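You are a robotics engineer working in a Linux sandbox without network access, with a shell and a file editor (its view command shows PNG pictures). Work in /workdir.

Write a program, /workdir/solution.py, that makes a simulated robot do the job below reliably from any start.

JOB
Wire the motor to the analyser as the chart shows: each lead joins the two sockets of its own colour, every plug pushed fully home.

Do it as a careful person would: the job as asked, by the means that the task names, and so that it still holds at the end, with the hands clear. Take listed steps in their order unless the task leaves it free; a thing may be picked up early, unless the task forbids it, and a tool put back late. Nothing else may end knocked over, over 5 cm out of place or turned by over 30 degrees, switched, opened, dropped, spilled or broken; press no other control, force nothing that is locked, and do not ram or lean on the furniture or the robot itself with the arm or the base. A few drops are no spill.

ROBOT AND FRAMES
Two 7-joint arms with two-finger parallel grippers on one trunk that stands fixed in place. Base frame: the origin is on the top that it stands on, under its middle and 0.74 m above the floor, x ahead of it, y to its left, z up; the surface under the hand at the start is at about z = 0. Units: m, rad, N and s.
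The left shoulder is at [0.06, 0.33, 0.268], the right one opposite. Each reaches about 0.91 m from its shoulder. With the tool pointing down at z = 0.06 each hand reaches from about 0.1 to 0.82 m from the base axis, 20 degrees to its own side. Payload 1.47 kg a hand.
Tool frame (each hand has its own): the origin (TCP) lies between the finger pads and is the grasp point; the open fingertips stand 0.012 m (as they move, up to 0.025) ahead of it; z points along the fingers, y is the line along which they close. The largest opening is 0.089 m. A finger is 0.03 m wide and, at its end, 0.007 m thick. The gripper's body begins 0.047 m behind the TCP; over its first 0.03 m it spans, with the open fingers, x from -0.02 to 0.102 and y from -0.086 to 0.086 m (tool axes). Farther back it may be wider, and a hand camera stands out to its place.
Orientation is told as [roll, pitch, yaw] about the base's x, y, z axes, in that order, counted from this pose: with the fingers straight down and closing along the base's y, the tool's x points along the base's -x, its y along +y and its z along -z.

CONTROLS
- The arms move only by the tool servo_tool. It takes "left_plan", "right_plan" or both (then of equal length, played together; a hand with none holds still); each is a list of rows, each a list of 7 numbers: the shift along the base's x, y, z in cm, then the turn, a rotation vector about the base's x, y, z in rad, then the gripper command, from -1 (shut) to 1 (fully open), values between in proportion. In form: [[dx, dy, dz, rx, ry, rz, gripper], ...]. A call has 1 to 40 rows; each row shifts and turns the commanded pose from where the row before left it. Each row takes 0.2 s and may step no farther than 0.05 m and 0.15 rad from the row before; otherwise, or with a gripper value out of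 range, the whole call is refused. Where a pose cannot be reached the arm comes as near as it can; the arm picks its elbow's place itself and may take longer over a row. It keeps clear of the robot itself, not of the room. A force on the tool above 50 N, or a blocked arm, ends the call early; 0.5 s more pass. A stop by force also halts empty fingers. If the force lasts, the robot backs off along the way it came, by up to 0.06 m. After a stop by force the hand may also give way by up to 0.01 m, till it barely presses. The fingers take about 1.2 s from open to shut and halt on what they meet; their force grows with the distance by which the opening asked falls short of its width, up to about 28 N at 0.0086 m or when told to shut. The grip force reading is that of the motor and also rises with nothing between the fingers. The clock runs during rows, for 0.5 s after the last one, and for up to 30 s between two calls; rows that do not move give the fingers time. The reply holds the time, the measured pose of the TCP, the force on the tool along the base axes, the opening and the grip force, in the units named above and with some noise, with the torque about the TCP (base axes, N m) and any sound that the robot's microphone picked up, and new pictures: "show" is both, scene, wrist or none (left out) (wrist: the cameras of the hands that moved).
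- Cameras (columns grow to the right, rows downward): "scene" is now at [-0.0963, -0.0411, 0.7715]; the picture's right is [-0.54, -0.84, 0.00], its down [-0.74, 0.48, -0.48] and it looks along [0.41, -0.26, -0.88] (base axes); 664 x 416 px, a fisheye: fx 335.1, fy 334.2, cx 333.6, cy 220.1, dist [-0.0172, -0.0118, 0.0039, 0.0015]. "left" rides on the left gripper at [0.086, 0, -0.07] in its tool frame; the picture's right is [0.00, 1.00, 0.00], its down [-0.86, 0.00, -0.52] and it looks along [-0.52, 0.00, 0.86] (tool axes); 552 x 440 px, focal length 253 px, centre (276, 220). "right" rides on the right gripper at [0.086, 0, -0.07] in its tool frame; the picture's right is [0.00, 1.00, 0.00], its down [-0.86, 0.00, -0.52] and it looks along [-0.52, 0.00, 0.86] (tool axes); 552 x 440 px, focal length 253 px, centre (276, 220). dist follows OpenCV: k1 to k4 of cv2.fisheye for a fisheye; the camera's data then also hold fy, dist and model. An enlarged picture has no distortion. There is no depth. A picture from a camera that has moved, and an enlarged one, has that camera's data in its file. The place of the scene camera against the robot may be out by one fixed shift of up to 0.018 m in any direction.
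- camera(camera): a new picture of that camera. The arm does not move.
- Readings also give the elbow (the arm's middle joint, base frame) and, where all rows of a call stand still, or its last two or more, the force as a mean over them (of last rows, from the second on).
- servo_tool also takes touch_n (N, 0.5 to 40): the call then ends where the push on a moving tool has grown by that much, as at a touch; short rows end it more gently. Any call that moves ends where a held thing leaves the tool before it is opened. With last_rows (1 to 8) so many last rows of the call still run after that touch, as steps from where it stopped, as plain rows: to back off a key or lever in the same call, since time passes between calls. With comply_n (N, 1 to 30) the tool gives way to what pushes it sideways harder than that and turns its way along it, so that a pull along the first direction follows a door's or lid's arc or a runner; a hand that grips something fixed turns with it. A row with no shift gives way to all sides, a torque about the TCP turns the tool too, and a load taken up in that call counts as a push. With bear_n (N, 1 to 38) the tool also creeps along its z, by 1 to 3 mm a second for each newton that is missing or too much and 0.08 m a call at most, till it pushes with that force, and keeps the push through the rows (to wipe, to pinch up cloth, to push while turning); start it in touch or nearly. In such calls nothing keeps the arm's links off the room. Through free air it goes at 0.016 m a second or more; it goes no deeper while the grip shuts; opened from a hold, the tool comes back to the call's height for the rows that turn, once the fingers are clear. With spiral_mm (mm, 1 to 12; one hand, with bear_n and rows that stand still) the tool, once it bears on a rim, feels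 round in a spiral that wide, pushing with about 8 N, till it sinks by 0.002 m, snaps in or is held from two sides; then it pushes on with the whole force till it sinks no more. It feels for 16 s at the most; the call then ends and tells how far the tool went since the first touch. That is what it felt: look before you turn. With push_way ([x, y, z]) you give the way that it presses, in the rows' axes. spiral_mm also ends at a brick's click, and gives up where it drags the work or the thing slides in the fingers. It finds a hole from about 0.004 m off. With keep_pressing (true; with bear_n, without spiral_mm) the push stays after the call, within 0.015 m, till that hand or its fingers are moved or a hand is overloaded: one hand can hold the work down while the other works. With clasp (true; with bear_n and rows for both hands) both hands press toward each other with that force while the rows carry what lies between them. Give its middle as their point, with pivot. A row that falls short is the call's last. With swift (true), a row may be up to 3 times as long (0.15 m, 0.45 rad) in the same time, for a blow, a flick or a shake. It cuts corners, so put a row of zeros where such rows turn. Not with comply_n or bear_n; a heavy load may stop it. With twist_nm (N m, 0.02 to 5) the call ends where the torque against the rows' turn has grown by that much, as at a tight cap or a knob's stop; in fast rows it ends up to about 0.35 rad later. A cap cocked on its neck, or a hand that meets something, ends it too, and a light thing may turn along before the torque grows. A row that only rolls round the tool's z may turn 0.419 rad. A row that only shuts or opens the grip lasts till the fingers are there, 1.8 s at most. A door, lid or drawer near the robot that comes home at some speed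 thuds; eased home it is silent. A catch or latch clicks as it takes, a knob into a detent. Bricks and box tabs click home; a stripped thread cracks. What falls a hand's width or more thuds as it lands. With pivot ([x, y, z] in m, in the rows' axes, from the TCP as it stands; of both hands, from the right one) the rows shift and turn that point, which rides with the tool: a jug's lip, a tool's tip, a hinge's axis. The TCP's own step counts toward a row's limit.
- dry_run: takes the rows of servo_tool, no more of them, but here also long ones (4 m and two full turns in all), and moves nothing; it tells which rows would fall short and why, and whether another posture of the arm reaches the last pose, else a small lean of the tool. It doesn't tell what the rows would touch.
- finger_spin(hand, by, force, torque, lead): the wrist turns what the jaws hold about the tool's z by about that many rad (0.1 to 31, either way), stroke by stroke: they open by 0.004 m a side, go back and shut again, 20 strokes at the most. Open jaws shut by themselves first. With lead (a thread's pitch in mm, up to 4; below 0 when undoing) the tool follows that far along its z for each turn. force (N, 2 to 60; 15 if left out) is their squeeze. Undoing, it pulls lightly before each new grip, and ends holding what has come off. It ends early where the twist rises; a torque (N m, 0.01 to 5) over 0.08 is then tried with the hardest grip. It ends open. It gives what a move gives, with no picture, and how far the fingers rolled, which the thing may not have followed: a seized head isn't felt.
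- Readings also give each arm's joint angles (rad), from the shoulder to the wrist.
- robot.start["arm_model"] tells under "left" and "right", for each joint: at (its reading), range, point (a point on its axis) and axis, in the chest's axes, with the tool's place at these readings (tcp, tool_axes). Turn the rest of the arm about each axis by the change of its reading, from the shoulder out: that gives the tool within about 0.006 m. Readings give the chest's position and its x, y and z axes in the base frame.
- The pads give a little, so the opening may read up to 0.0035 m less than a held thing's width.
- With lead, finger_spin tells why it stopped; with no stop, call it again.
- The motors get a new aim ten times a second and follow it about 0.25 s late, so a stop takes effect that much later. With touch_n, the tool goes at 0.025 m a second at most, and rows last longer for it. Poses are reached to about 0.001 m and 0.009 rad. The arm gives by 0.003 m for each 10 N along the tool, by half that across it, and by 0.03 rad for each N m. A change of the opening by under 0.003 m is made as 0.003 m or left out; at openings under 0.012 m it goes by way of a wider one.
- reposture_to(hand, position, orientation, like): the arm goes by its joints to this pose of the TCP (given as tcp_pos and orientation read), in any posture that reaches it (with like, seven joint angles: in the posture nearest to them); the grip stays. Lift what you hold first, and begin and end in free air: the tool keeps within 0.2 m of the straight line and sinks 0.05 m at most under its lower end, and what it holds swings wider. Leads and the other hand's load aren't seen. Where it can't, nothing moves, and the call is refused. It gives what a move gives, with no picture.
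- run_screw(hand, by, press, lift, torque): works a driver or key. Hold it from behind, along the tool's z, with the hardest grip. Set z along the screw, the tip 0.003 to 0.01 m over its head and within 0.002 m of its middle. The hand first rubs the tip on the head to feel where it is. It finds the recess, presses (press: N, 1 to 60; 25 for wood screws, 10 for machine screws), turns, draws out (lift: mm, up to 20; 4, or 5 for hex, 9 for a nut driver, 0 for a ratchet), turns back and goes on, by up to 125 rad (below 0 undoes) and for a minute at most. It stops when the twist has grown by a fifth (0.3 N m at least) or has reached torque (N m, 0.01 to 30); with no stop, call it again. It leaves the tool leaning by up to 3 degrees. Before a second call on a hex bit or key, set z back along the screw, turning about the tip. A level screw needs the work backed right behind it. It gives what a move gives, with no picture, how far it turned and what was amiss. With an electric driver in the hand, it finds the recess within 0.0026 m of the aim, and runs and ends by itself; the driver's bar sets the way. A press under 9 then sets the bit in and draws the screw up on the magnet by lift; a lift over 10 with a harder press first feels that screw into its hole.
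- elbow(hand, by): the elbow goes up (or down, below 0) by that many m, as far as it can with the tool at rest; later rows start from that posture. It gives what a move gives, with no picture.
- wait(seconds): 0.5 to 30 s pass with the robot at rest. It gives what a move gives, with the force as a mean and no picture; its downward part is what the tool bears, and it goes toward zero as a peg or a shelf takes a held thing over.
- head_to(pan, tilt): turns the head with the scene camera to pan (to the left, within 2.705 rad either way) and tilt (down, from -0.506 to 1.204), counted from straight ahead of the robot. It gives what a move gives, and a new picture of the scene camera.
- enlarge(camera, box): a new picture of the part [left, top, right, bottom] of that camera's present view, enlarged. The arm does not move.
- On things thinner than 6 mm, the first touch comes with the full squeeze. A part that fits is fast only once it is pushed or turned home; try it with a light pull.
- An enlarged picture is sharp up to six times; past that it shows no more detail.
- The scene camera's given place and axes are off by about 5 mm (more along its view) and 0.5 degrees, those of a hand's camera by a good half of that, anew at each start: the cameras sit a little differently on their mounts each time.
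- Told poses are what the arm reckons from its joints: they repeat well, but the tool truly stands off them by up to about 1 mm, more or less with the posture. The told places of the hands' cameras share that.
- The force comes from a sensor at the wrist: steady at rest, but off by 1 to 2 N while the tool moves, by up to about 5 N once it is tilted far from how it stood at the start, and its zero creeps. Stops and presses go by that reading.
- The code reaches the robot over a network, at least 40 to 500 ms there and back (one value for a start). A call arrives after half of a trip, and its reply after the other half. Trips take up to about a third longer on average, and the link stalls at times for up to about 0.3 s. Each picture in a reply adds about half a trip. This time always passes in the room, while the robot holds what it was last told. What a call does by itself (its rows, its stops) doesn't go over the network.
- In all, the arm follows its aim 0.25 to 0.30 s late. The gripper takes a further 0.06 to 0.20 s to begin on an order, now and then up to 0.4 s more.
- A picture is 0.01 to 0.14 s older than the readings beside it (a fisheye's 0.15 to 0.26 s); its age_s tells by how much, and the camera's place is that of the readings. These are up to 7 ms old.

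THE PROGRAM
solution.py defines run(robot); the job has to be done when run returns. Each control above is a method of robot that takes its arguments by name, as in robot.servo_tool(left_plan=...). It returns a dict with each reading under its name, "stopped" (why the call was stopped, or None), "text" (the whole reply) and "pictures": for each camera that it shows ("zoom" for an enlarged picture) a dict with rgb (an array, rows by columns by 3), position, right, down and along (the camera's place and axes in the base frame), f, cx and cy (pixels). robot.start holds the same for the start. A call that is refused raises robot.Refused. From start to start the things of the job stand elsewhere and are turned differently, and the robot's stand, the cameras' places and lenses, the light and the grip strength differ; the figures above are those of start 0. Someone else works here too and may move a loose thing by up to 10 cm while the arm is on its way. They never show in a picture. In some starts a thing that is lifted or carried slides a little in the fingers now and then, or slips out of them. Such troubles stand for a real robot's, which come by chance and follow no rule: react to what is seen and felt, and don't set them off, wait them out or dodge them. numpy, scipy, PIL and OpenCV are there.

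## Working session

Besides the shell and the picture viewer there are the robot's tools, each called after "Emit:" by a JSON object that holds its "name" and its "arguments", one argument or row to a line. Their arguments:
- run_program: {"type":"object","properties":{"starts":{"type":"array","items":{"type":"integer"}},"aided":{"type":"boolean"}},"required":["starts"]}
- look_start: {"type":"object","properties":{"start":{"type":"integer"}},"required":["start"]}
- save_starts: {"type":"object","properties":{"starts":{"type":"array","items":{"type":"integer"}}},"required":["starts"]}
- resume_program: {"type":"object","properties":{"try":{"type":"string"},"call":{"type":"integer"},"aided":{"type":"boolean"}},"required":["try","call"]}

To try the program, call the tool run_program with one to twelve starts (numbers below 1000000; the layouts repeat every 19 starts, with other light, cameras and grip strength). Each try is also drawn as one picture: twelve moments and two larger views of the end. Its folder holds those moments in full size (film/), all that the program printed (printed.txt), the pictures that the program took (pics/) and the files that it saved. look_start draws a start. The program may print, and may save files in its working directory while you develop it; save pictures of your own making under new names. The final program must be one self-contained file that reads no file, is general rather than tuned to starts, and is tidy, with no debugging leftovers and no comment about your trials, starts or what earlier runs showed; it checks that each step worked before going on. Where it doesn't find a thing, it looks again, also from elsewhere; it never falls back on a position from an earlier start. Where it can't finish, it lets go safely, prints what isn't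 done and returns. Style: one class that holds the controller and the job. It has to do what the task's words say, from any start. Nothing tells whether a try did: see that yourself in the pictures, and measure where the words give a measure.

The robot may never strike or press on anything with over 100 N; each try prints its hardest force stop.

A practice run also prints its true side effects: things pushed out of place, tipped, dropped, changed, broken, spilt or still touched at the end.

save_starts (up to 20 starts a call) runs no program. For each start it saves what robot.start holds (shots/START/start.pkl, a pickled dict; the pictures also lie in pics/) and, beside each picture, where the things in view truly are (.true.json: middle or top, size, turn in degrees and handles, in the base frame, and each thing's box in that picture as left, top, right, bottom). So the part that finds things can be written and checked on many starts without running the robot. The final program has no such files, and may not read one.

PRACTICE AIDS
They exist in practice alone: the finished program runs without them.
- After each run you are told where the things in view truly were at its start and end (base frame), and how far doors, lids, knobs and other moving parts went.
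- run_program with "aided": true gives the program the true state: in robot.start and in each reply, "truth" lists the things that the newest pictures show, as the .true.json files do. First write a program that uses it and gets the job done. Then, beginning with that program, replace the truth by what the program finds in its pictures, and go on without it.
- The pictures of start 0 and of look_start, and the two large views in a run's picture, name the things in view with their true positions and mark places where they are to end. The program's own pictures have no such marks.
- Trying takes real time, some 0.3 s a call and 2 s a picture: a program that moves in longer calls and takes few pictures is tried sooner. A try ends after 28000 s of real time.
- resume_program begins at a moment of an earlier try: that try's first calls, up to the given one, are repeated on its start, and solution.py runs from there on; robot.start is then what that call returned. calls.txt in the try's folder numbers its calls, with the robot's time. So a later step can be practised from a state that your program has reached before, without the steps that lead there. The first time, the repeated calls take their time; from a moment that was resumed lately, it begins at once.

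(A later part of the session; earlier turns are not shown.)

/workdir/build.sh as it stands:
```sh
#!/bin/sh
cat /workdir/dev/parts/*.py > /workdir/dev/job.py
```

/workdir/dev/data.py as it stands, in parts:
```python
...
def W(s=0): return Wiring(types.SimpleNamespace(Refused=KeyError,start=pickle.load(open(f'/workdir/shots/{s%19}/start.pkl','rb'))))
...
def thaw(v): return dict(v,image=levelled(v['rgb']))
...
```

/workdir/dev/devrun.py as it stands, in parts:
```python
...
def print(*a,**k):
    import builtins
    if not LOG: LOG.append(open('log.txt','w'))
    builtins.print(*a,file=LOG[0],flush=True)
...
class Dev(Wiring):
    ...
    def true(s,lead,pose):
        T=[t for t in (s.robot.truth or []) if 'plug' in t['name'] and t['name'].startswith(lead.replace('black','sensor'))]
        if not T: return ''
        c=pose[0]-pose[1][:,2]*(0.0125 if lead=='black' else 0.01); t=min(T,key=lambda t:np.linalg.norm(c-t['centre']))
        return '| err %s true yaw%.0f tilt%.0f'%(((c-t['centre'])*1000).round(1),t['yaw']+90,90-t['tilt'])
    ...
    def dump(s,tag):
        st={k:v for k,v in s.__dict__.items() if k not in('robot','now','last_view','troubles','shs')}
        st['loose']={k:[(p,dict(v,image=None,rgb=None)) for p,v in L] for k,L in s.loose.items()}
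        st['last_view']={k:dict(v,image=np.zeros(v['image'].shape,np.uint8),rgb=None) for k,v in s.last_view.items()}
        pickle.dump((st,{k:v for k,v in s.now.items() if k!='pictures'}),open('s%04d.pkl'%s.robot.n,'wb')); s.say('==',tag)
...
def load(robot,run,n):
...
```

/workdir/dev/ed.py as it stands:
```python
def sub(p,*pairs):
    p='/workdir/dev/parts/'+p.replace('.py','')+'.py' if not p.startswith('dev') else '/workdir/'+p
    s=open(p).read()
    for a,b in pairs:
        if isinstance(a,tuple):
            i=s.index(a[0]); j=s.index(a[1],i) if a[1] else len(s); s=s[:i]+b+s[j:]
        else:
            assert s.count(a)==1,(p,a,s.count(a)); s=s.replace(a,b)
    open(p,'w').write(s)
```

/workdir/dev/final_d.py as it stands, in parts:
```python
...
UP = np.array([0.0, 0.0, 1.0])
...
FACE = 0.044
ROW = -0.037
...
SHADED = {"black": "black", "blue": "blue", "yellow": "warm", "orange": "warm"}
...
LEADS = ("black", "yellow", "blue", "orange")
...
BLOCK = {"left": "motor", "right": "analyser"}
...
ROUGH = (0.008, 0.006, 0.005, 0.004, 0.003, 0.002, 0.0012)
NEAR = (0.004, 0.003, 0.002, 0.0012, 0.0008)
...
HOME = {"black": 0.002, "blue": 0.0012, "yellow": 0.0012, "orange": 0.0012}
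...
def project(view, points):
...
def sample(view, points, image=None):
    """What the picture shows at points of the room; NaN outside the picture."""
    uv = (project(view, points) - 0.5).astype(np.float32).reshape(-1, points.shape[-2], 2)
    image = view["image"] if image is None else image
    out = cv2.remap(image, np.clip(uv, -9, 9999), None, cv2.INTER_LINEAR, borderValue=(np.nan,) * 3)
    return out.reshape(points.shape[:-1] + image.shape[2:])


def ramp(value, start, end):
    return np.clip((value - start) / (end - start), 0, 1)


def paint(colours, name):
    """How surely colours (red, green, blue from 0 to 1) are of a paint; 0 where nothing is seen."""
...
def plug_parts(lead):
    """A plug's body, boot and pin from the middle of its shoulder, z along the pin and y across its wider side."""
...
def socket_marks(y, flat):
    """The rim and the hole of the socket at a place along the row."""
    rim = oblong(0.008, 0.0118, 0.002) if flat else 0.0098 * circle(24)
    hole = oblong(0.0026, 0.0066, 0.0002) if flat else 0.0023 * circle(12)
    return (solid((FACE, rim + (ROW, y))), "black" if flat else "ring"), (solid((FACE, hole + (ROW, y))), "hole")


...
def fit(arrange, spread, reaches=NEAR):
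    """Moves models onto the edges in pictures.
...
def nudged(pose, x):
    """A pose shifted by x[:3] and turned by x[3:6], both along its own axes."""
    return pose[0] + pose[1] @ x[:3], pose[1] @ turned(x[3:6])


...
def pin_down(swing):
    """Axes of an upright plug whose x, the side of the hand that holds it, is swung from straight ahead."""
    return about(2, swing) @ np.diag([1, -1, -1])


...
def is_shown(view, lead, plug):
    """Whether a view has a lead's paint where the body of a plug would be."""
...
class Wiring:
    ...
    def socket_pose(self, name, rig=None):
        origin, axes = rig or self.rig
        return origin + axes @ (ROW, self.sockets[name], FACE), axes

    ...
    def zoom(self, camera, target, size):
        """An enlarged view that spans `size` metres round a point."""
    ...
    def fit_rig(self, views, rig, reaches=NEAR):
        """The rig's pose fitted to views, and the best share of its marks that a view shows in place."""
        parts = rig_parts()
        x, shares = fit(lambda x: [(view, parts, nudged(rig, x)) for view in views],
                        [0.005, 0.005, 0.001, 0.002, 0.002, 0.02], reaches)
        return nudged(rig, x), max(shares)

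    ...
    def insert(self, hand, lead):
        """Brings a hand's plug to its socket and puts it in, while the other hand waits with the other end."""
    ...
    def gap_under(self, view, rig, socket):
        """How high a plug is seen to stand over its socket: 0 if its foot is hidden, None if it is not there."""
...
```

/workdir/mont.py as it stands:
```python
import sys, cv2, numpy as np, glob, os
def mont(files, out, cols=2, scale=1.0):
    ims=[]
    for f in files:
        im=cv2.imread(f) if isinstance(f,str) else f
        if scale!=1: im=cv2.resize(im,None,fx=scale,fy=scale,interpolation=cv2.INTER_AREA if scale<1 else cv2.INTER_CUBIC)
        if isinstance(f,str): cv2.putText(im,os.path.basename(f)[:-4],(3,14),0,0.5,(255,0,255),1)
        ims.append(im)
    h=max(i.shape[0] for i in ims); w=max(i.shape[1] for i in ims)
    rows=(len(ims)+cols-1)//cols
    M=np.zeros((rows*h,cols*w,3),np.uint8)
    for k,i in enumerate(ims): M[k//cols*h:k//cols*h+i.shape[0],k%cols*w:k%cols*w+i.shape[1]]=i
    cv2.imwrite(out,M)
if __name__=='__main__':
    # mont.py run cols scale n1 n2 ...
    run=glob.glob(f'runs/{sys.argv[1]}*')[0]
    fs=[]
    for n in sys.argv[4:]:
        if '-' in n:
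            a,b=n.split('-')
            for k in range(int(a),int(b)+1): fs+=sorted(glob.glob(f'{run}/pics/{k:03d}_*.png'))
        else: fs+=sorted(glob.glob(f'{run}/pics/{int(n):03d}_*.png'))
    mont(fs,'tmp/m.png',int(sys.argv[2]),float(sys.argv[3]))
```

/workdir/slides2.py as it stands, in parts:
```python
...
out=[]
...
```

View /workdir/tmp/m.png

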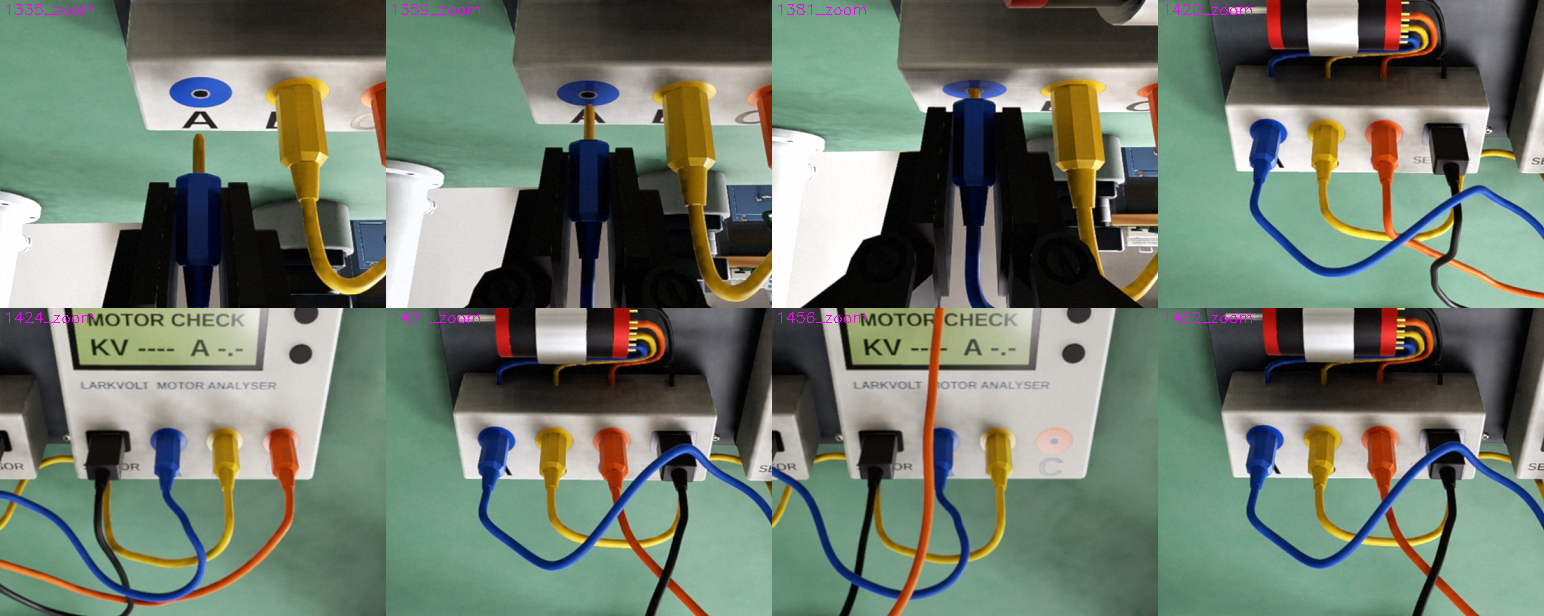

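```bash
cd /workdir; python3 mont.py 077_start1076 4 0.7 980 984 1151 1170 1200 1204 1206 1207; grep -n "def fit_rig" -A16 dev/job.py; grep -n "def zoom" -A25 dev/job.py; grep -n "def as_view" -A25 dev/job.py
```

```text
1056:    def fit_rig(self, views, rig, reaches=NEAR):
1057-        """The rig's pose fitted to views, and the best share of its marks that a view shows in place."""
1058-        parts = rig_parts()
1059-        x, shares = fit(lambda x: [(view, parts, nudged(rig, x)) for view in views],
1060-                        [0.005, 0.005, 0.001, 0.002, 0.002, 0.02], reaches)
1061-        return nudged(rig, x), max(shares)
1062-
1063-    def calibrate(self, hand):
1064-        """Finds how a hand's camera sits on its mount, from two views of the rig that are free of glare."""
1065-        origin, axes = self.rig
1066-        found = []
1067-        for turn in np.pi * np.array([0, 1, 0.5, -0.5, 0.75, -0.75]):
1068-            row, yaw = origin + axes @ (ROW, 0, FACE), heading(axes[:, 0]) + turn
1069-            wanted = sum(share > 0.4 for _, _, share in found) < 2
1070-            if wanted and any(self.look_from(hand, row, yaw, far) for far in (0.27, 0.33)):
1071-                view = self.zoom(hand, origin + FACE * UP, 0.45)
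1072-                found.append((view, *self.fit_rig([view], self.find_rig(view), ROUGH)))
997:    def zoom(self, camera, target, size):
998-        """An enlarged view that spans `size` metres round a point."""
999-        whole = self.last_view[camera]
1000-        if camera in HANDS:
1001-            p, R = self.pose(camera)
1002-            target = whole["tcp"] + whole["mount"] @ R.T @ (target - p)
1003-        limit = np.array(whole["image"].shape[1::-1])
1004-        side = np.clip(size * whole["f"] / np.linalg.norm(target - whole["position"]), limit[0] / 6, limit[1])
1005-        span = np.array([side, side * limit[1] / limit[0] if camera in HANDS else side])
1006-        corner = np.clip(project(whole, target) - span / 2, 0, limit - span)
1007-        reply = self.robot.enlarge(camera=camera, box=[int(x) for x in (*corner, *(corner + span))])
1008-        return self.as_view(camera, reply["pictures"]["zoom"])
1009-
1010-    def look_from(self, hand, target, yaw, distance=0.3):
1011-        """Brings the hand's camera over a point, with the fingers down and out of its sight."""
1012-        R = tool_axes(yaw, 0)
1013-        return self.go_to(hand, target - R @ (CAMERA_PLACE + distance * unit((-0.42, 0, 1))), R)
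1014-
1015-    # ------------------------------------------------------------------ the bench
1016-
1017-    def find_room(self, view):
1018-        """Takes the table's left and far edges for walls, and finds the chart's foot."""
1019-        grid = level_grid((0.4, 0.05, 0), (0.6, 0.75), 0.004)
1020-        green = paint(sample(view, grid), "green")
1021-        top = cv2.morphologyEx(np.uint8(green > 0.5), cv2.MORPH_OPEN, np.ones((5, 5)))
1022-        _, labels, stats, _ = cv2.connectedComponentsWithStats(top)
984:    def as_view(self, camera, picture):
985-        view = dict(picture, camera=camera, position=np.array(picture["position"]),
986-                    axes=np.column_stack([picture["right"], picture["down"], picture["along"]]),
987-                    image=levelled(picture["rgb"]), mount=np.eye(3))
988-        if camera in HANDS:
989-            view["tcp"], view["mount"] = self.pose(camera)
990-            view["width"] = self.width(camera)
991-        return corrected(view, self.mount_error[camera])
992-
993-    def see(self, camera):
994-        self.last_view[camera] = self.as_view(camera, self.robot.camera(camera=camera)["pictures"][camera])
995-        return self.last_view[camera]
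996-
997-    def zoom(self, camera, target, size):
998-        """An enlarged view that spans `size` metres round a point."""
999-        whole = self.last_view[camera]
1000-        if camera in HANDS:
1001-            p, R = self.pose(camera)
1002-            target = whole["tcp"] + whole["mount"] @ R.T @ (target - p)
1003-        limit = np.array(whole["image"].shape[1::-1])
1004-        side = np.clip(size * whole["f"] / np.linalg.norm(target - whole["position"]), limit[0] / 6, limit[1])
1005-        span = np.array([side, side * limit[1] / limit[0] if camera in HANDS else side])
1006-        corner = np.clip(project(whole, target) - span / 2, 0, limit - span)
1007-        reply = self.robot.enlarge(camera=camera, box=[int(x) for x in (*corner, *(corner + span))])
1008-        return self.as_view(camera, reply["pictures"]["zoom"])
1009-
```

View /workdir/tmp/m.png

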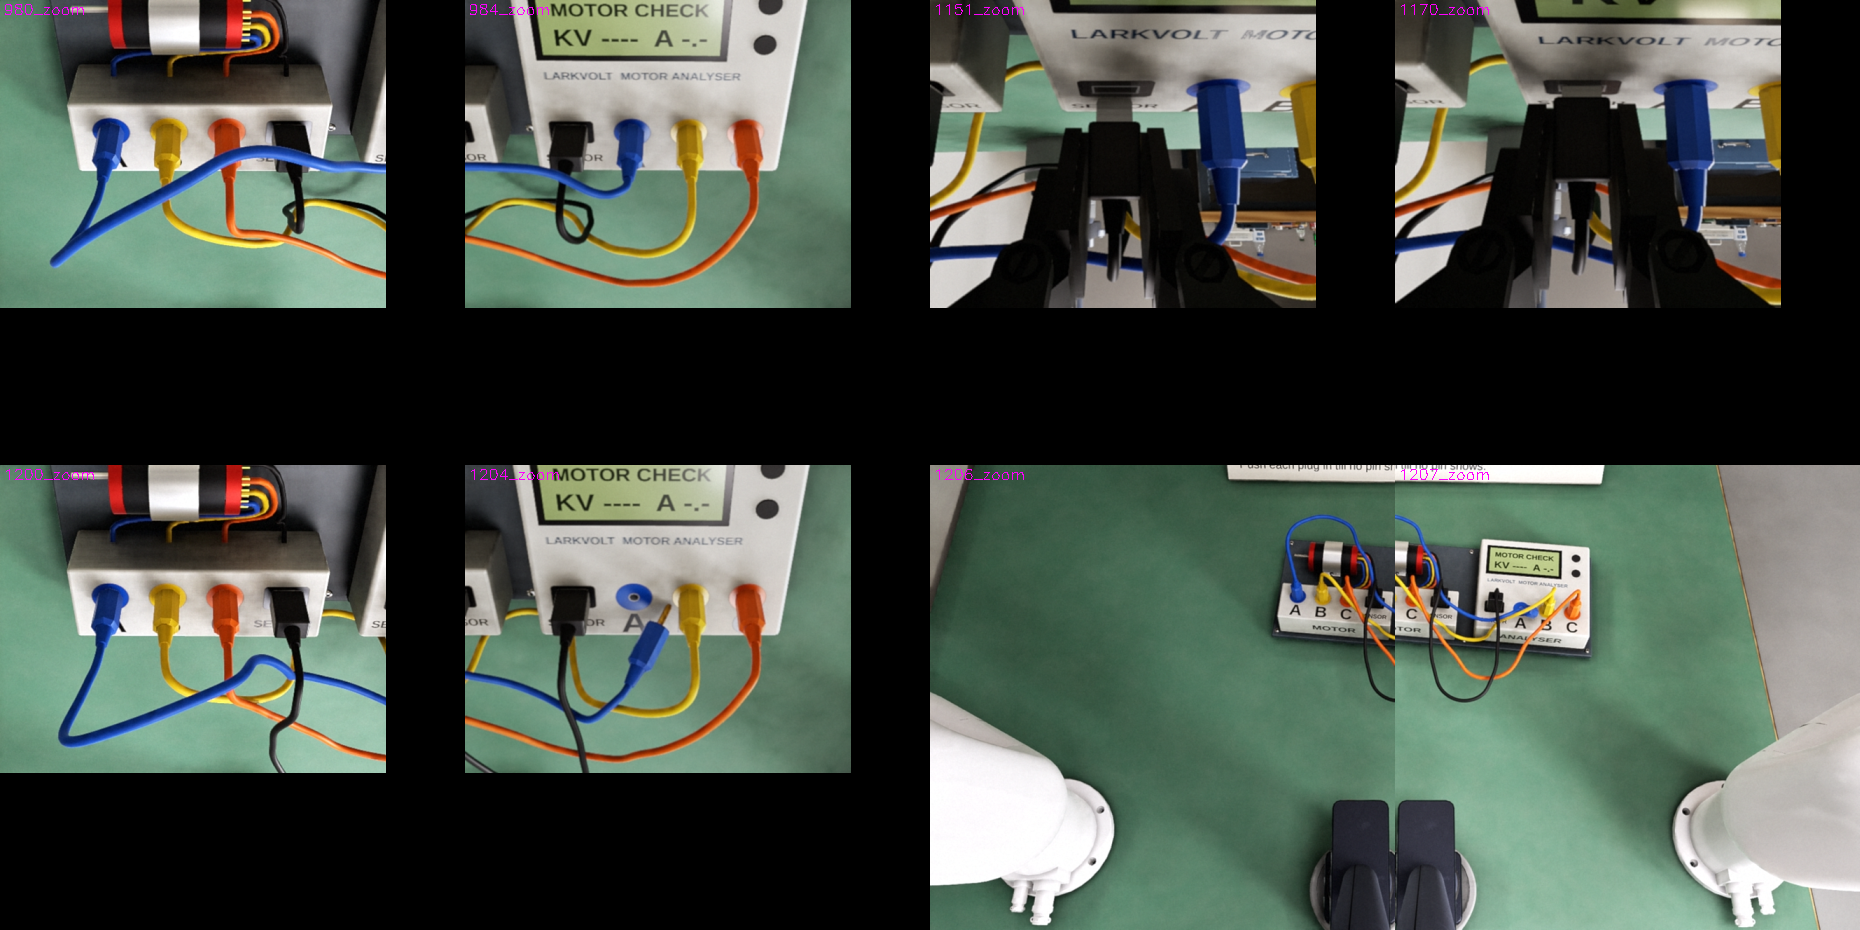

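```bash
cd /workdir; nproc; cat endpics.py; cat rigs.py | head -30; cat runs/077_start1076/pics/980_zoom.json; python3 -c "
import json;print(json.load(open('shots/12/pics/000_scene.true.json'))['things'][:4])"; ls runs | cut -c1-3 | sort | uniq -c | tail -12; grep -n "def survey" -B32 -A25 dev/job.py | sed -n 1,80p
```

```text
2
import sys,glob,cv2,numpy as np
rows=[]
for r in sys.argv[1:]:
    for d in sorted(glob.glob('runs/%s*'%r)):
        P=sorted(glob.glob(d+'/pics/*.png'),key=lambda f:int(f.split('/')[-1].split('_')[0]))[-8:]
        import json
        H=[p for p in P if json.load(open(p[:-4]+'.json'))['position'][2]<0.5][-2:]
        ims=[cv2.resize(cv2.imread(p),(640,510)) for p in H]
        cv2.putText(ims[0],d[5:],(5,20),0,0.7,(0,0,255),2); rows.append(np.hstack(ims))
cv2.imwrite('tmp/m.png',np.vstack(rows))
import sys; sys.path.insert(0,'/workdir/dev')
from data import *
seen={}
for d in sorted(glob.glob('runs/0[45-6]*_start*')):
    st=int(d.split('start')[1]); fs=sorted(glob.glob(d+'/s*.pkl'))
    if not fs: continue
    s=pickle.load(open(fs[0],'rb'))[0]
    if s['rig'] is None: continue
    seen[st%19]=(st,s['rig'],s['sockets'])
for k in sorted(seen):
    st,(o,R),so=seen[k]; row=o+R@(ROW,0,0)
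    print(k,st,o[:2].round(3),'yaw %.0f'%np.degrees(heading(R[:,0])),'row',row[:2].round(3),'tip14',(row-0.14*R[:,0])[:2].round(3))
{"position": [0.5433, 0.012, 0.2746], "right": [-0.0913, -0.9959, 0.0002], "down": [-0.7907, 0.0726, 0.6078], "along": [-0.6054, 0.0554, -0.7941], "f": 834.9, "cx": 284.3, "cy": 122.5, "age_s": 0.027}[{'name': 'blue phase lead', 'centre': [0.32, -0.234, 0.003], 'corners': [[0.249, -0.216, 0.006], [0.376, -0.273, 0.002], [0.388, -0.247, 0.002], [0.255, -0.174, 0.006]], 'top_z': 0.006, 'box': [466, 339, 512, 387]}, {'name': 'blue phase plug', 'centre': [0.232, -0.171, 0.006], 'size': [0.013, 0.013, 0.048], 'yaw': 82.0, 'tilt': 90, 'foot_top_z': [0.0, 0.013], 'box': [459, 377, 469, 394]}, {'name': 'blue phase plug', 'centre': [0.226, -0.213, 0.006], 'size': [0.013, 0.013, 0.048], 'yaw': 82.0, 'tilt': 90, 'foot_top_z': [0.0, 0.013], 'box': [474, 383, 483, 401]}, {'name': 'yellow phase lead', 'centre': [0.267, 0.295, 0.003], 'corners': [[0.181, 0.302, 0.006], [0.188, 0.26, 0.006], [0.338, 0.295, 0.002], [0.329, 0.326, 0.002]], 'top_z': 0.006, 'box': [279, 284, 315, 338]}]
     12 066
     12 067
     12 068
     12 069
      1 070
      1 071
     12 072
     12 073
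      1 074
     12 075
     12 076
     12 077
1066-        found = []
1067-        for turn in np.pi * np.array([0, 1, 0.5, -0.5, 0.75, -0.75]):
1068-            row, yaw = origin + axes @ (ROW, 0, FACE), heading(axes[:, 0]) + turn
1069-            wanted = sum(share > 0.4 for _, _, share in found) < 2
1070-            if wanted and any(self.look_from(hand, row, yaw, far) for far in (0.27, 0.33)):
1071-                view = self.zoom(hand, origin + FACE * UP, 0.45)
1072-                found.append((view, *self.fit_rig([view], self.find_rig(view), ROUGH)))
1073-        self.park(hand)
1074-        found = [find for find in found if find[2] > 0.15]
1075-        if not found:
1076-            raise RuntimeError("the %s hand gets no view of the rig" % hand)
1077-        views, poses, _ = zip(*found)
1078-        rig, parts = (np.mean([p for p, _ in poses], 0) * (1, 1, 0), about(2, heading(poses[0][1][:, 0]))), rig_parts()
1079-
1080-        def arrange(x):
1081-            p, R = nudged(rig, np.r_[x[:2], 0, 0, 0, x[2]])
1082-            slacks = x[9:].reshape(-1, 3)
1083-            return [(corrected(view, x[3:9]), parts, (p + slack, R)) for view, slack in zip(views, slacks)]
1084-
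1085-        x, shares = fit(arrange, [0.01, 0.01, 0.05] + [0.003] * 3 + [0.005] * 3 + [0.0005] * 3 * len(views), ROUGH)
1086-        if sum(shares) < 0.6 * sum(share for _, _, share in found):
1087-            raise RuntimeError("the %s hand's views of the rig disagree" % hand)
1088-        self.mount_error[hand] += x[3:9]
1089-        self.rig = nudged(rig, np.r_[x[:2], 0, 0, 0, x[2]])
1090-        return [corrected(view, x[3:9]) for view in views]
1091-
1092-    def overview(self, x=0.24):
1093-        """Enlarged views of the left and the right half of the bench."""
1094-        for hand in HANDS:
1095-            self.park(hand)
1096-        return [self.zoom("scene", np.array([x, y, 0]), 0.5) for y in (0.21, -0.21)]
1097-
1098:    def survey(self):
1099-        """Clears the view, finds the bench, sets the cameras right and reads the sockets' colours."""
1100-        side = max((self.balls("left", self.joints("left"))[:, 1] + BALL_RADIUS).max(), 0.47) + 0.025
1101-        self.room = self.room[:len(POST_BOXES)] + [box((-2, side, -1), (2, 3, 2))]
1102-        for hand in HANDS:
1103-            self.park(hand)
1104-        self.now = self.robot.head_to(pan=0, tilt=1.15)
1105-        whole = self.see("scene")
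1106-        self.find_room(whole)
1107-        self.rig = self.find_rig(whole)
1108-        close = [view for hand in HANDS for view in self.calibrate(hand)]
1109-        whole, halves, parts = self.see("scene"), self.overview(), rig_parts()
1110-        offset = np.r_[self.rig[0] - self.find_rig(whole)[0], 0, 0, 0]
1111-        x, shares = fit(lambda x: [(corrected(view, offset + x), parts, self.rig) for view in halves],
1112-                        [0.01] * 3 + [0.009] * 3, ROUGH)
1113-        if np.linalg.norm(offset) > 0.04 or max(shares) < 0.2:
1114-            raise RuntimeError("the rig has moved")
1115-        self.mount_error["scene"] += offset + x
1116-        self.find_room(corrected(whole, offset + x))
1117-        self.read_sockets(close + [corrected(view, offset + x) for view in halves])
1118-
1119-    def read_sockets(self, views):
1120-        origin, axes = self.rig
1121-        for block, places in ROUND_SOCKETS.items():
1122-            rings = np.array([solid((FACE, (ROW, y) + 0.0065 * circle(16))) for y in places]) @ axes.T + origin
1123-            seen = {lead: sum(paint(sample(view, rings), lead).mean(1) for view in views) for lead in PHASES}
```

```bash
cd /workdir; cat > insp3.py <<'E'
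import sys; sys.path.insert(0,'/workdir/dev')
from data import *
from multiprocessing import Pool
lay={}
for d in sorted(glob.glob('runs/0[45-6]*_start*')):
    fs=sorted(glob.glob(d+'/s*.pkl'))
    if fs:
        s=pickle.load(open(fs[0],'rb'))[0]
        if s['rig'] is not None and s['sockets']: lay[int(d.split('start')[1])%19]=(s['rig'],s['sockets'])
w=W(0)
def one(d):
    k=int(d.split('start')[1])%19; out=[]
    if k not in lay: return out
    rig0,socks=lay[k]
    for f in sorted(glob.glob(d+'/pics/*zoom.png'),key=lambda f:int(os.path.basename(f).split('_')[0])):
        j=json.load(open(f[:-4]+'.json')); p=rig0[1].T@(np.array(j['position'])-rig0[0]); al=rig0[1].T@j['along']
        if not(0.25<p[2]<0.3 and al[0]<-0.4 and -0.9<al[2]<-0.65 and 0.05<p[0]<0.25 and abs(p[1])<0.2 and j['f']>600): continue
        v=thaw(load(f,'left')); rig,share=w.fit_rig([v],rig0,ROUGH)
        out.append((f,'motor' if p[1]>0 else 'analyser',rig,share,socks))
    return out
R=sum(Pool(2).map(one,sorted(glob.glob('runs/07[2-7]*'))),[]); pickle.dump(R,open('tmp/insp3.pkl','wb')); print(len(R),len(lay),np.percentile([r[3] for r in R],[0,5,50,100]))
E
time python3 insp3.py
```

```text
543 19 [0.     0.4154 0.5298 0.8983]
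real	0m16.834s
user	0m26.373s
sys	0m0.986s
```

```bash
cd /workdir; cat > insp4.py <<'E'
import sys; sys.path.insert(0,'/workdir/dev')
from data import *
from multiprocessing import Pool
R=pickle.load(open('tmp/insp3.pkl','rb'))
def one(r):
    f,block,rig,share,socks=r; out=[]
    if share<0.2: return out
    v=thaw(load(f,'left'))
    for lead in LEADS:
        y=socks[lead,block]; p=rig[0]+rig[1]@(ROW,y,FACE); A=rig[1]@pin_down(0)
        spots=np.array([(0,a,-z) for a in np.linspace(-0.004,0.004,5) for z in np.linspace(0.012,0.024,7)])
        col=sample(v,p+spots@A.T); nrm=col/(col.max(-1,keepdims=True)+0.07)
        own=paint(col if lead=='black' else nrm,SHADED[lead]).mean()
        viv=np.maximum(paint(nrm,'blue'),paint(nrm,'warm')); dark=ramp(col.max(-1),0.25,0.15)
        bare=(1-np.maximum(viv,dark)).mean()
        hole=socket_marks(y,lead=='black')[1]
        _,(hs,)=fit(lambda x:[(v,[hole],nudged(rig,np.r_[x,0,0,0]))],[0.001]*3,NEAR[2:])
        parts,found=[(c,SHADED[lead]) for c,_ in plug_parts(lead)[:2]],[]
        for gap in (0,0.003,0.006,0.009):
            x,(s,)=fit(lambda x:[(v,parts,nudged((p+gap*UP,A),x))],[0.0003,0.001,0.003,0.02,0.005,0.02 if lead=='black' else 0.3],NEAR[1:])
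            found.append((s-10*gap,gap-x[2]))
        s,gap=max(found); u=project(v,p+0.012*UP)
        out.append(dict(f=f,block=block,lead=lead,own=own,bare=bare,hole=hs,fit=s,gap=gap,crop=cv2.getRectSubPix(v['rgb'][...,::-1].copy(),(120,140),(float(u[0]),float(u[1])))))
    return out
D=sum(Pool(2).map(one,R),[]); pickle.dump(D,open('tmp/insp4.pkl','wb'))
for black in (0,1):
    L=[d for d in D if (d['lead']=='black')==black]
    H=np.histogram2d([d['own'] for d in L],[d['bare'] for d in L],bins=[np.linspace(0,1.001,11)]*2)[0]; print('black',black,'rows own, cols bare'); print(H.astype(int))
    H=np.histogram2d([d['own'] for d in L],[max(d['fit'],0) for d in L],bins=[np.linspace(0,1.001,11)]*2)[0]; print('rows own, cols fit'); print(H.astype(int))
E
time python3 insp4.py
```

```text
black 0 rows own, cols bare
[[  0   0   0   0   1  11  32  98 151 407]
 [  0   0   0   0   1   2   5   5  15   0]
 [  0  11   0   0   0   1   2   4   0   0]
 [  1   1   0   0   0   0   0   0   0   0]
 [  0   0   0   0   0   0   0   0   0   0]
 [  0   0   0   0   0   0   0   0   0   0]
 [  0   0   0   0   0   0   0   0   0   0]
 [  9   0   0   0   0   0   0   0   0   0]
 [  0   0   0   0   0   0   0   0   0   0]
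 [869   0   0   0   0   0   0   0   0   0]]
rows own, cols fit
[[357 343   0   0   0   0   0   0   0   0]
 [  1  27   0   0   0   0   0   0   0   0]
 [  2   5   0  10   1   0   0   0   0   0]
 [  0   0   0   1   1   0   0   0   0   0]
 [  0   0   0   0   0   0   0   0   0   0]
 [  0   0   0   0   0   0   0   0   0   0]
 [  0   0   0   0   0   0   0   0   0   0]
 [  0   0   8   1   0   0   0   0   0   0]
 [  0   0   0   0   0   0   0   0   0   0]
 [  0   0  73 123 286 264 118   5   0   0]]
black 1 rows own, cols bare
[[  0   0   0   0   0   0   0   0   0  41]
 [  0   0   0   0   0   0   0   0   0   4]
 [  1   0   0   0   0   0   0   0   0   1]
 [  0   0   0   0   0   0   0   0   0   0]
 [  2   0   0   0   0   0   0   0   0   0]
 [  1   0   0   0   0   0   0   0   0   0]
 [  0   0   0   0   0   0   0   0   0   0]
 [  1   0   0   0   0   0   0   0   0   0]
 [  0   0   0   0   0   0   0   0   0   0]
 [309 178   4   0   0   0   0   0   0   0]]
rows own, cols fit
[[  9  18  14   0   0   0   0   0   0   0]
 [  0   2   2   0   0   0   0   0   0   0]
 [  0   1   0   0   0   1   0   0   0   0]
 [  0   0   0   0   0   0   0   0   0   0]
 [  0   0   0   1   0   0   1   0   0   0]
 [  0   0   0   0   0   0   0   1   0   0]
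 [  0   0   0   0   0   0   0   0   0   0]
 [  0   0   0   0   1   0   0   0   0   0]
 [  0   0   0   0   0   0   0   0   0   0]
 [  0   0   0  15 133 194 104  33  12   0]]
real	0m30.154s
user	0m58.968s
sys	0m0.501s
```

```bash
cd /workdir; cat > insp5.py <<'E'
import sys; sys.path.insert(0,'/workdir/dev')
from data import *
D=pickle.load(open('tmp/insp4.pkl','rb'))
L=[d for d in D if (d['own']<0.9 and d['bare']<0.6) or 0.2<d['own']<0.9 or (d['own']>0.3 and d['fit']>0.25 and d['gap']>HOME[d['lead']])]
ims=[]
for d in L:
    im=cv2.copyMakeBorder(d['crop'],44,0,0,8,cv2.BORDER_CONSTANT)
    for k,t in enumerate((d['f'].split('start')[1].replace('/pics/',' ')[:-9]+' '+d['lead'][:3],'o%.2f b%.2f'%(d['own'],d['bare']),'f%.2f g%.1f'%(d['fit'],d['gap']*1000))): cv2.putText(im,t,(1,12+14*k),0,0.42,(255,255,255),1)
    ims.append(im)
while len(ims)%12: ims.append(ims[0]*0)
cv2.imwrite('tmp/m.png',np.vstack([np.hstack(ims[k:k+12]) for k in range(0,len(ims),12)])); print(len(L))
E
python3 insp5.py
```

```text
49
```

View /workdir/tmp/m.png

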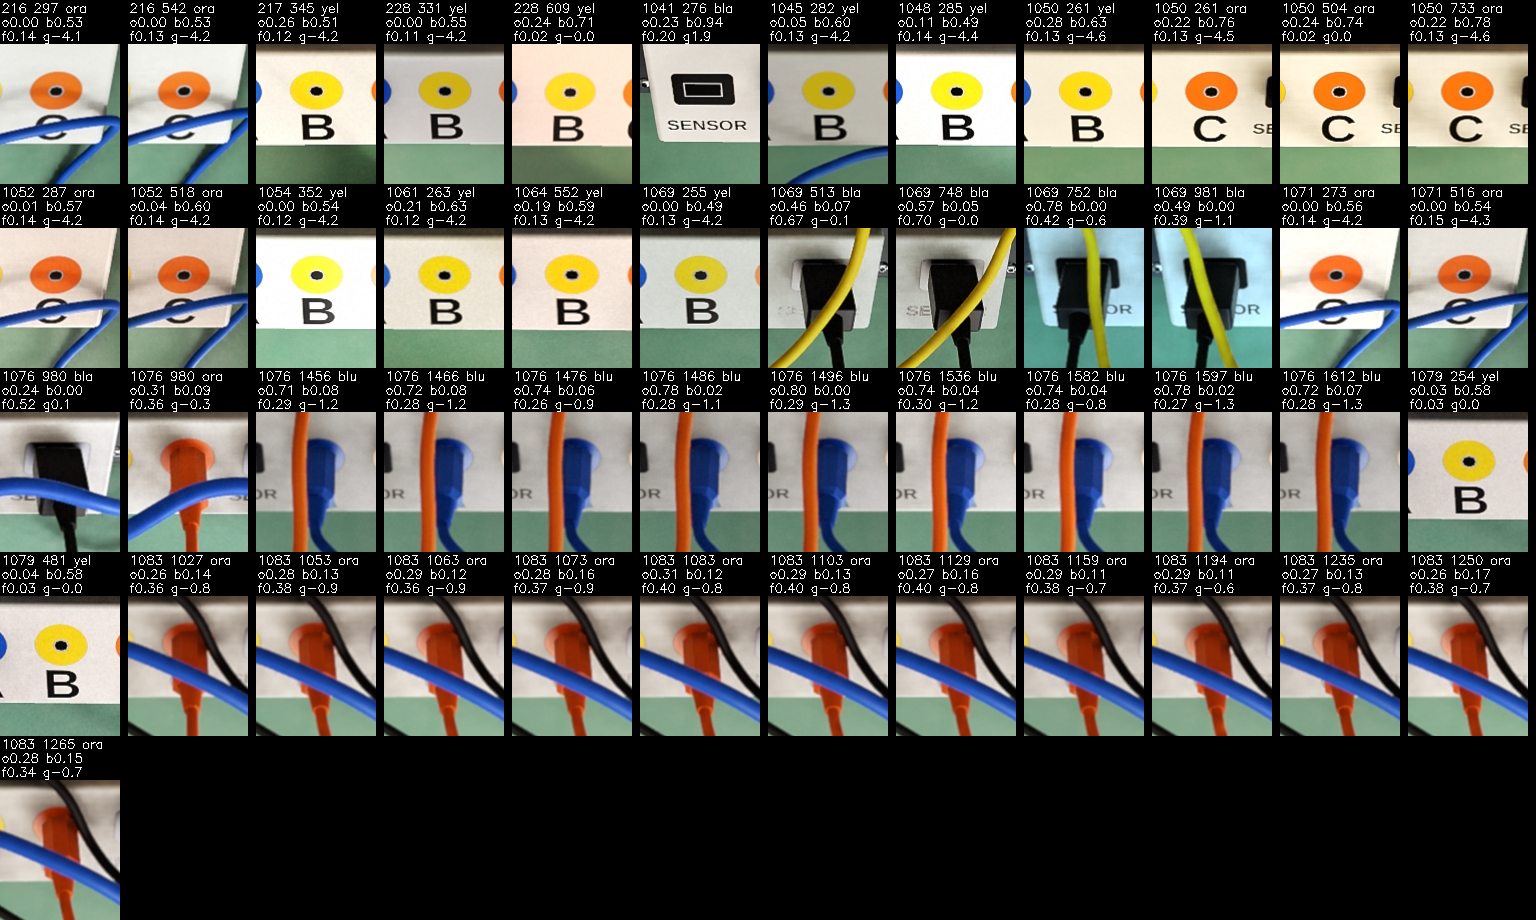

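```bash
cd /workdir/dev; cp -r parts parts_bak_final_d; grep -n "is_shown" parts/*.py; python3 - <<'E'
from ed import sub
sub('16_plugs',('''def is_shown(view, lead, plug):
    """Whether a view has a lead's paint where the body of a plug would be."""
    spots = np.array([(0, y, -z) for y in np.linspace(-0.004, 0.004, 5) for z in np.linspace(0.012, 0.024, 7)])
    colours = sample(view, plug[0] + spots @ plug[1].T)
    if lead != "black":
        colours = colours / (colours.max(-1, keepdims=True) + 0.07)
    return paint(colours, SHADED[lead]).mean() > 0.3
''','''def body_shares(view, lead, plug):
    """How much of the place of a plug's body shows the lead's paint, and how much shows neither plug nor cord."""
    spots = np.array([(0, y, -z) for y in np.linspace(-0.004, 0.004, 5) for z in np.linspace(0.012, 0.024, 7)])
    colours = np.nan_to_num(sample(view, plug[0] + spots @ plug[1].T))
    bright = colours.max(-1)
    tints = colours / (bright[:, None] + 0.07)
    own = paint(colours if lead == "black" else tints, SHADED[lead])
    taken = np.max([own, paint(tints, "blue"), paint(tints, "warm"), ramp(bright, 0.25, 0.15)], 0)
    return own.mean(), 1 - taken.mean()
'''))
sub('60_handle',('''        """How high a plug is seen to stand over its socket: 0 if its foot is hidden, None if it is not there."""
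        lead, (p, R) = socket[0], self.socket_pose(socket, rig)
        if not is_shown(view, lead, (p, R @ pin_down(0))):
            return None
''','''        """How high a plug is seen to stand over its socket: 0 if its foot is hidden, None if it is not there.

        Where a cord hides the place, the socket counts as what it was, open or plugged.
        """
        lead, (p, R) = socket[0], self.socket_pose(socket, rig)
        own, bare = body_shares(view, lead, (p, R @ pin_down(0)))
        if bare > max(own, 0.3):
            return None
'''),('''        share, gap = max(found)
        return max(gap, 0.0) if share > 0.25 else 0.0
''','''        share, gap = max(found)
        if socket not in self.plugged and (own < 0.9 or share < 0.33):
            return None
        return max(gap, 0.0) if share > 0.25 else 0.0
'''),('''for socket in self.plugged if socket[1] == BLOCK[hand]}''','''for socket in self.sockets if socket[1] == BLOCK[hand]}'''),
('''"""Looks at the plugs in a hand's block, and notes how high they stand or that they are gone."""''','''"""Looks at the sockets of a hand's block, and notes which have their plugs and how high these stand."""'''))
E
cd ..; ./build.sh; diff dev/job.py dev/final_d.py; grep -n "self.sockets" dev/job.py
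cat > insp6.py <<'E'
import sys; sys.path.insert(0,'/workdir/dev')
from data import *
from multiprocessing import Pool
from collections import Counter
R=pickle.load(open('tmp/insp3.pkl','rb')); D={(d['f'],d['lead']):d for d in pickle.load(open('tmp/insp4.pkl','rb'))}
w=W(0)
def one(r):
    f,block,rig,share,socks=r; out=[]
    if share<0.2: return out
    v=thaw(load(f,'left')); w.sockets=socks; w.rig=rig
    for lead in LEADS:
        s=(lead,block); d=D[f,lead]; there=d['bare']<0.4 or d['own']>0.5
        p,A=w.socket_pose(s,rig); own,bare=body_shares(v,lead,(p,A@pin_down(0)))
        w.plugged={s:0}; a=w.gap_under(v,rig,s); w.plugged={}; b=w.gap_under(v,rig,s)
        out.append((lead=='black',there,a is not None,b is not None,a is not None and a>HOME[lead],own,bare))
    return out
O=sum(Pool(2).map(one,R),[])
for k,n in sorted(Counter(tuple(map(bool,o[:5])) for o in O).items()): print('black,there,kept,added,high',k,n)
for t in (0,1): print(t,np.percentile([o[6] for o in O if o[1]==t],[0,1,50,99,100]))
E
time python3 insp6.py
```

```text
parts/16_plugs.py:84:def is_shown(view, lead, plug):
parts/60_handle.py:237:        if not is_shown(view, lead, (p, R @ pin_down(0))):
597,598c597,598
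< def body_shares(view, lead, plug):
<     """How much of the place of a plug's body shows the lead's paint, and how much shows neither plug nor cord."""
---
> def is_shown(view, lead, plug):
>     """Whether a view has a lead's paint where the body of a plug would be."""
600,605c600,603
<     colours = np.nan_to_num(sample(view, plug[0] + spots @ plug[1].T))
<     bright = colours.max(-1)
<     tints = colours / (bright[:, None] + 0.07)
<     own = paint(colours if lead == "black" else tints, SHADED[lead])
<     taken = np.max([own, paint(tints, "blue"), paint(tints, "warm"), ramp(bright, 0.25, 0.15)], 0)
<     return own.mean(), 1 - taken.mean()
---
>     colours = sample(view, plug[0] + spots @ plug[1].T)
>     if lead != "black":
>         colours = colours / (colours.max(-1, keepdims=True) + 0.07)
>     return paint(colours, SHADED[lead]).mean() > 0.3
1842,1845c1840
<         """How high a plug is seen to stand over its socket: 0 if its foot is hidden, None if it is not there.
< 
<         Where a cord hides the place, the socket counts as what it was, open or plugged.
<         """
---
>         """How high a plug is seen to stand over its socket: 0 if its foot is hidden, None if it is not there."""
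1847,1848c1842
<         own, bare = body_shares(view, lead, (p, R @ pin_down(0)))
<         if bare > max(own, 0.3):
---
>         if not is_shown(view, lead, (p, R @ pin_down(0))):
1856,1857d1849
<         if socket not in self.plugged and (own < 0.9 or share < 0.33):
<             return None
1861c1853
<         """Looks at the sockets of a hand's block, and notes which have their plugs and how high these stand."""
---
>         """Looks at the plugs in a hand's block, and notes how high they stand or that they are gone."""
1874c1866
<         gaps = {socket: self.gap_under(view, rig, socket) for socket in self.sockets if socket[1] == BLOCK[hand]}
---
>         gaps = {socket: self.gap_under(view, rig, socket) for socket in self.plugged if socket[1] == BLOCK[hand]}
681:        self.sockets = {}
700:        return origin + axes @ (ROW, self.sockets[name], FACE), axes
1129:            self.sockets.update({(lead, block): y for lead, y in zip(order, places)})
1130:            self.sockets["black", block] = FLAT_SOCKETS[block]
1641:        rim, hole = socket_marks(self.sockets[socket], socket[0] == "black")
1776:        apart = self.sockets[lead, "motor"] - self.sockets[lead, "analyser"]
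1874:        gaps = {socket: self.gap_under(view, rig, socket) for socket in self.sockets if socket[1] == BLOCK[hand]}
black,there,kept,added,high (False, False, False, False, False) 735
black,there,kept,added,high (False, True, True, False, False) 124
black,there,kept,added,high (False, True, True, True, False) 767
black,there,kept,added,high (True, False, False, False, False) 46
black,there,kept,added,high (True, True, True, False, False) 7
black,there,kept,added,high (True, True, True, True, False) 489
0 [0.4893 0.5546 0.9512 1.     1.    ]
1 [0.     0.     0.     0.0806 0.1719]
real	0m35.558s
user	1m9.264s
sys	0m0.772s
```

```bash
cd /workdir; cp dev/job.py dev/final_e.py; cp dev/final_e.py solution.py; awk 'length>120' solution.py | wc -l; python3 -m pyflakes solution.py 2>&1 | head; python3 -c "import ast;ast.parse(open('solution.py').read())"; ls runs | grep -E 'start10(8[6-9]|9[0-5])'
```

```text
0
python3.13: No module named pyflakes
```

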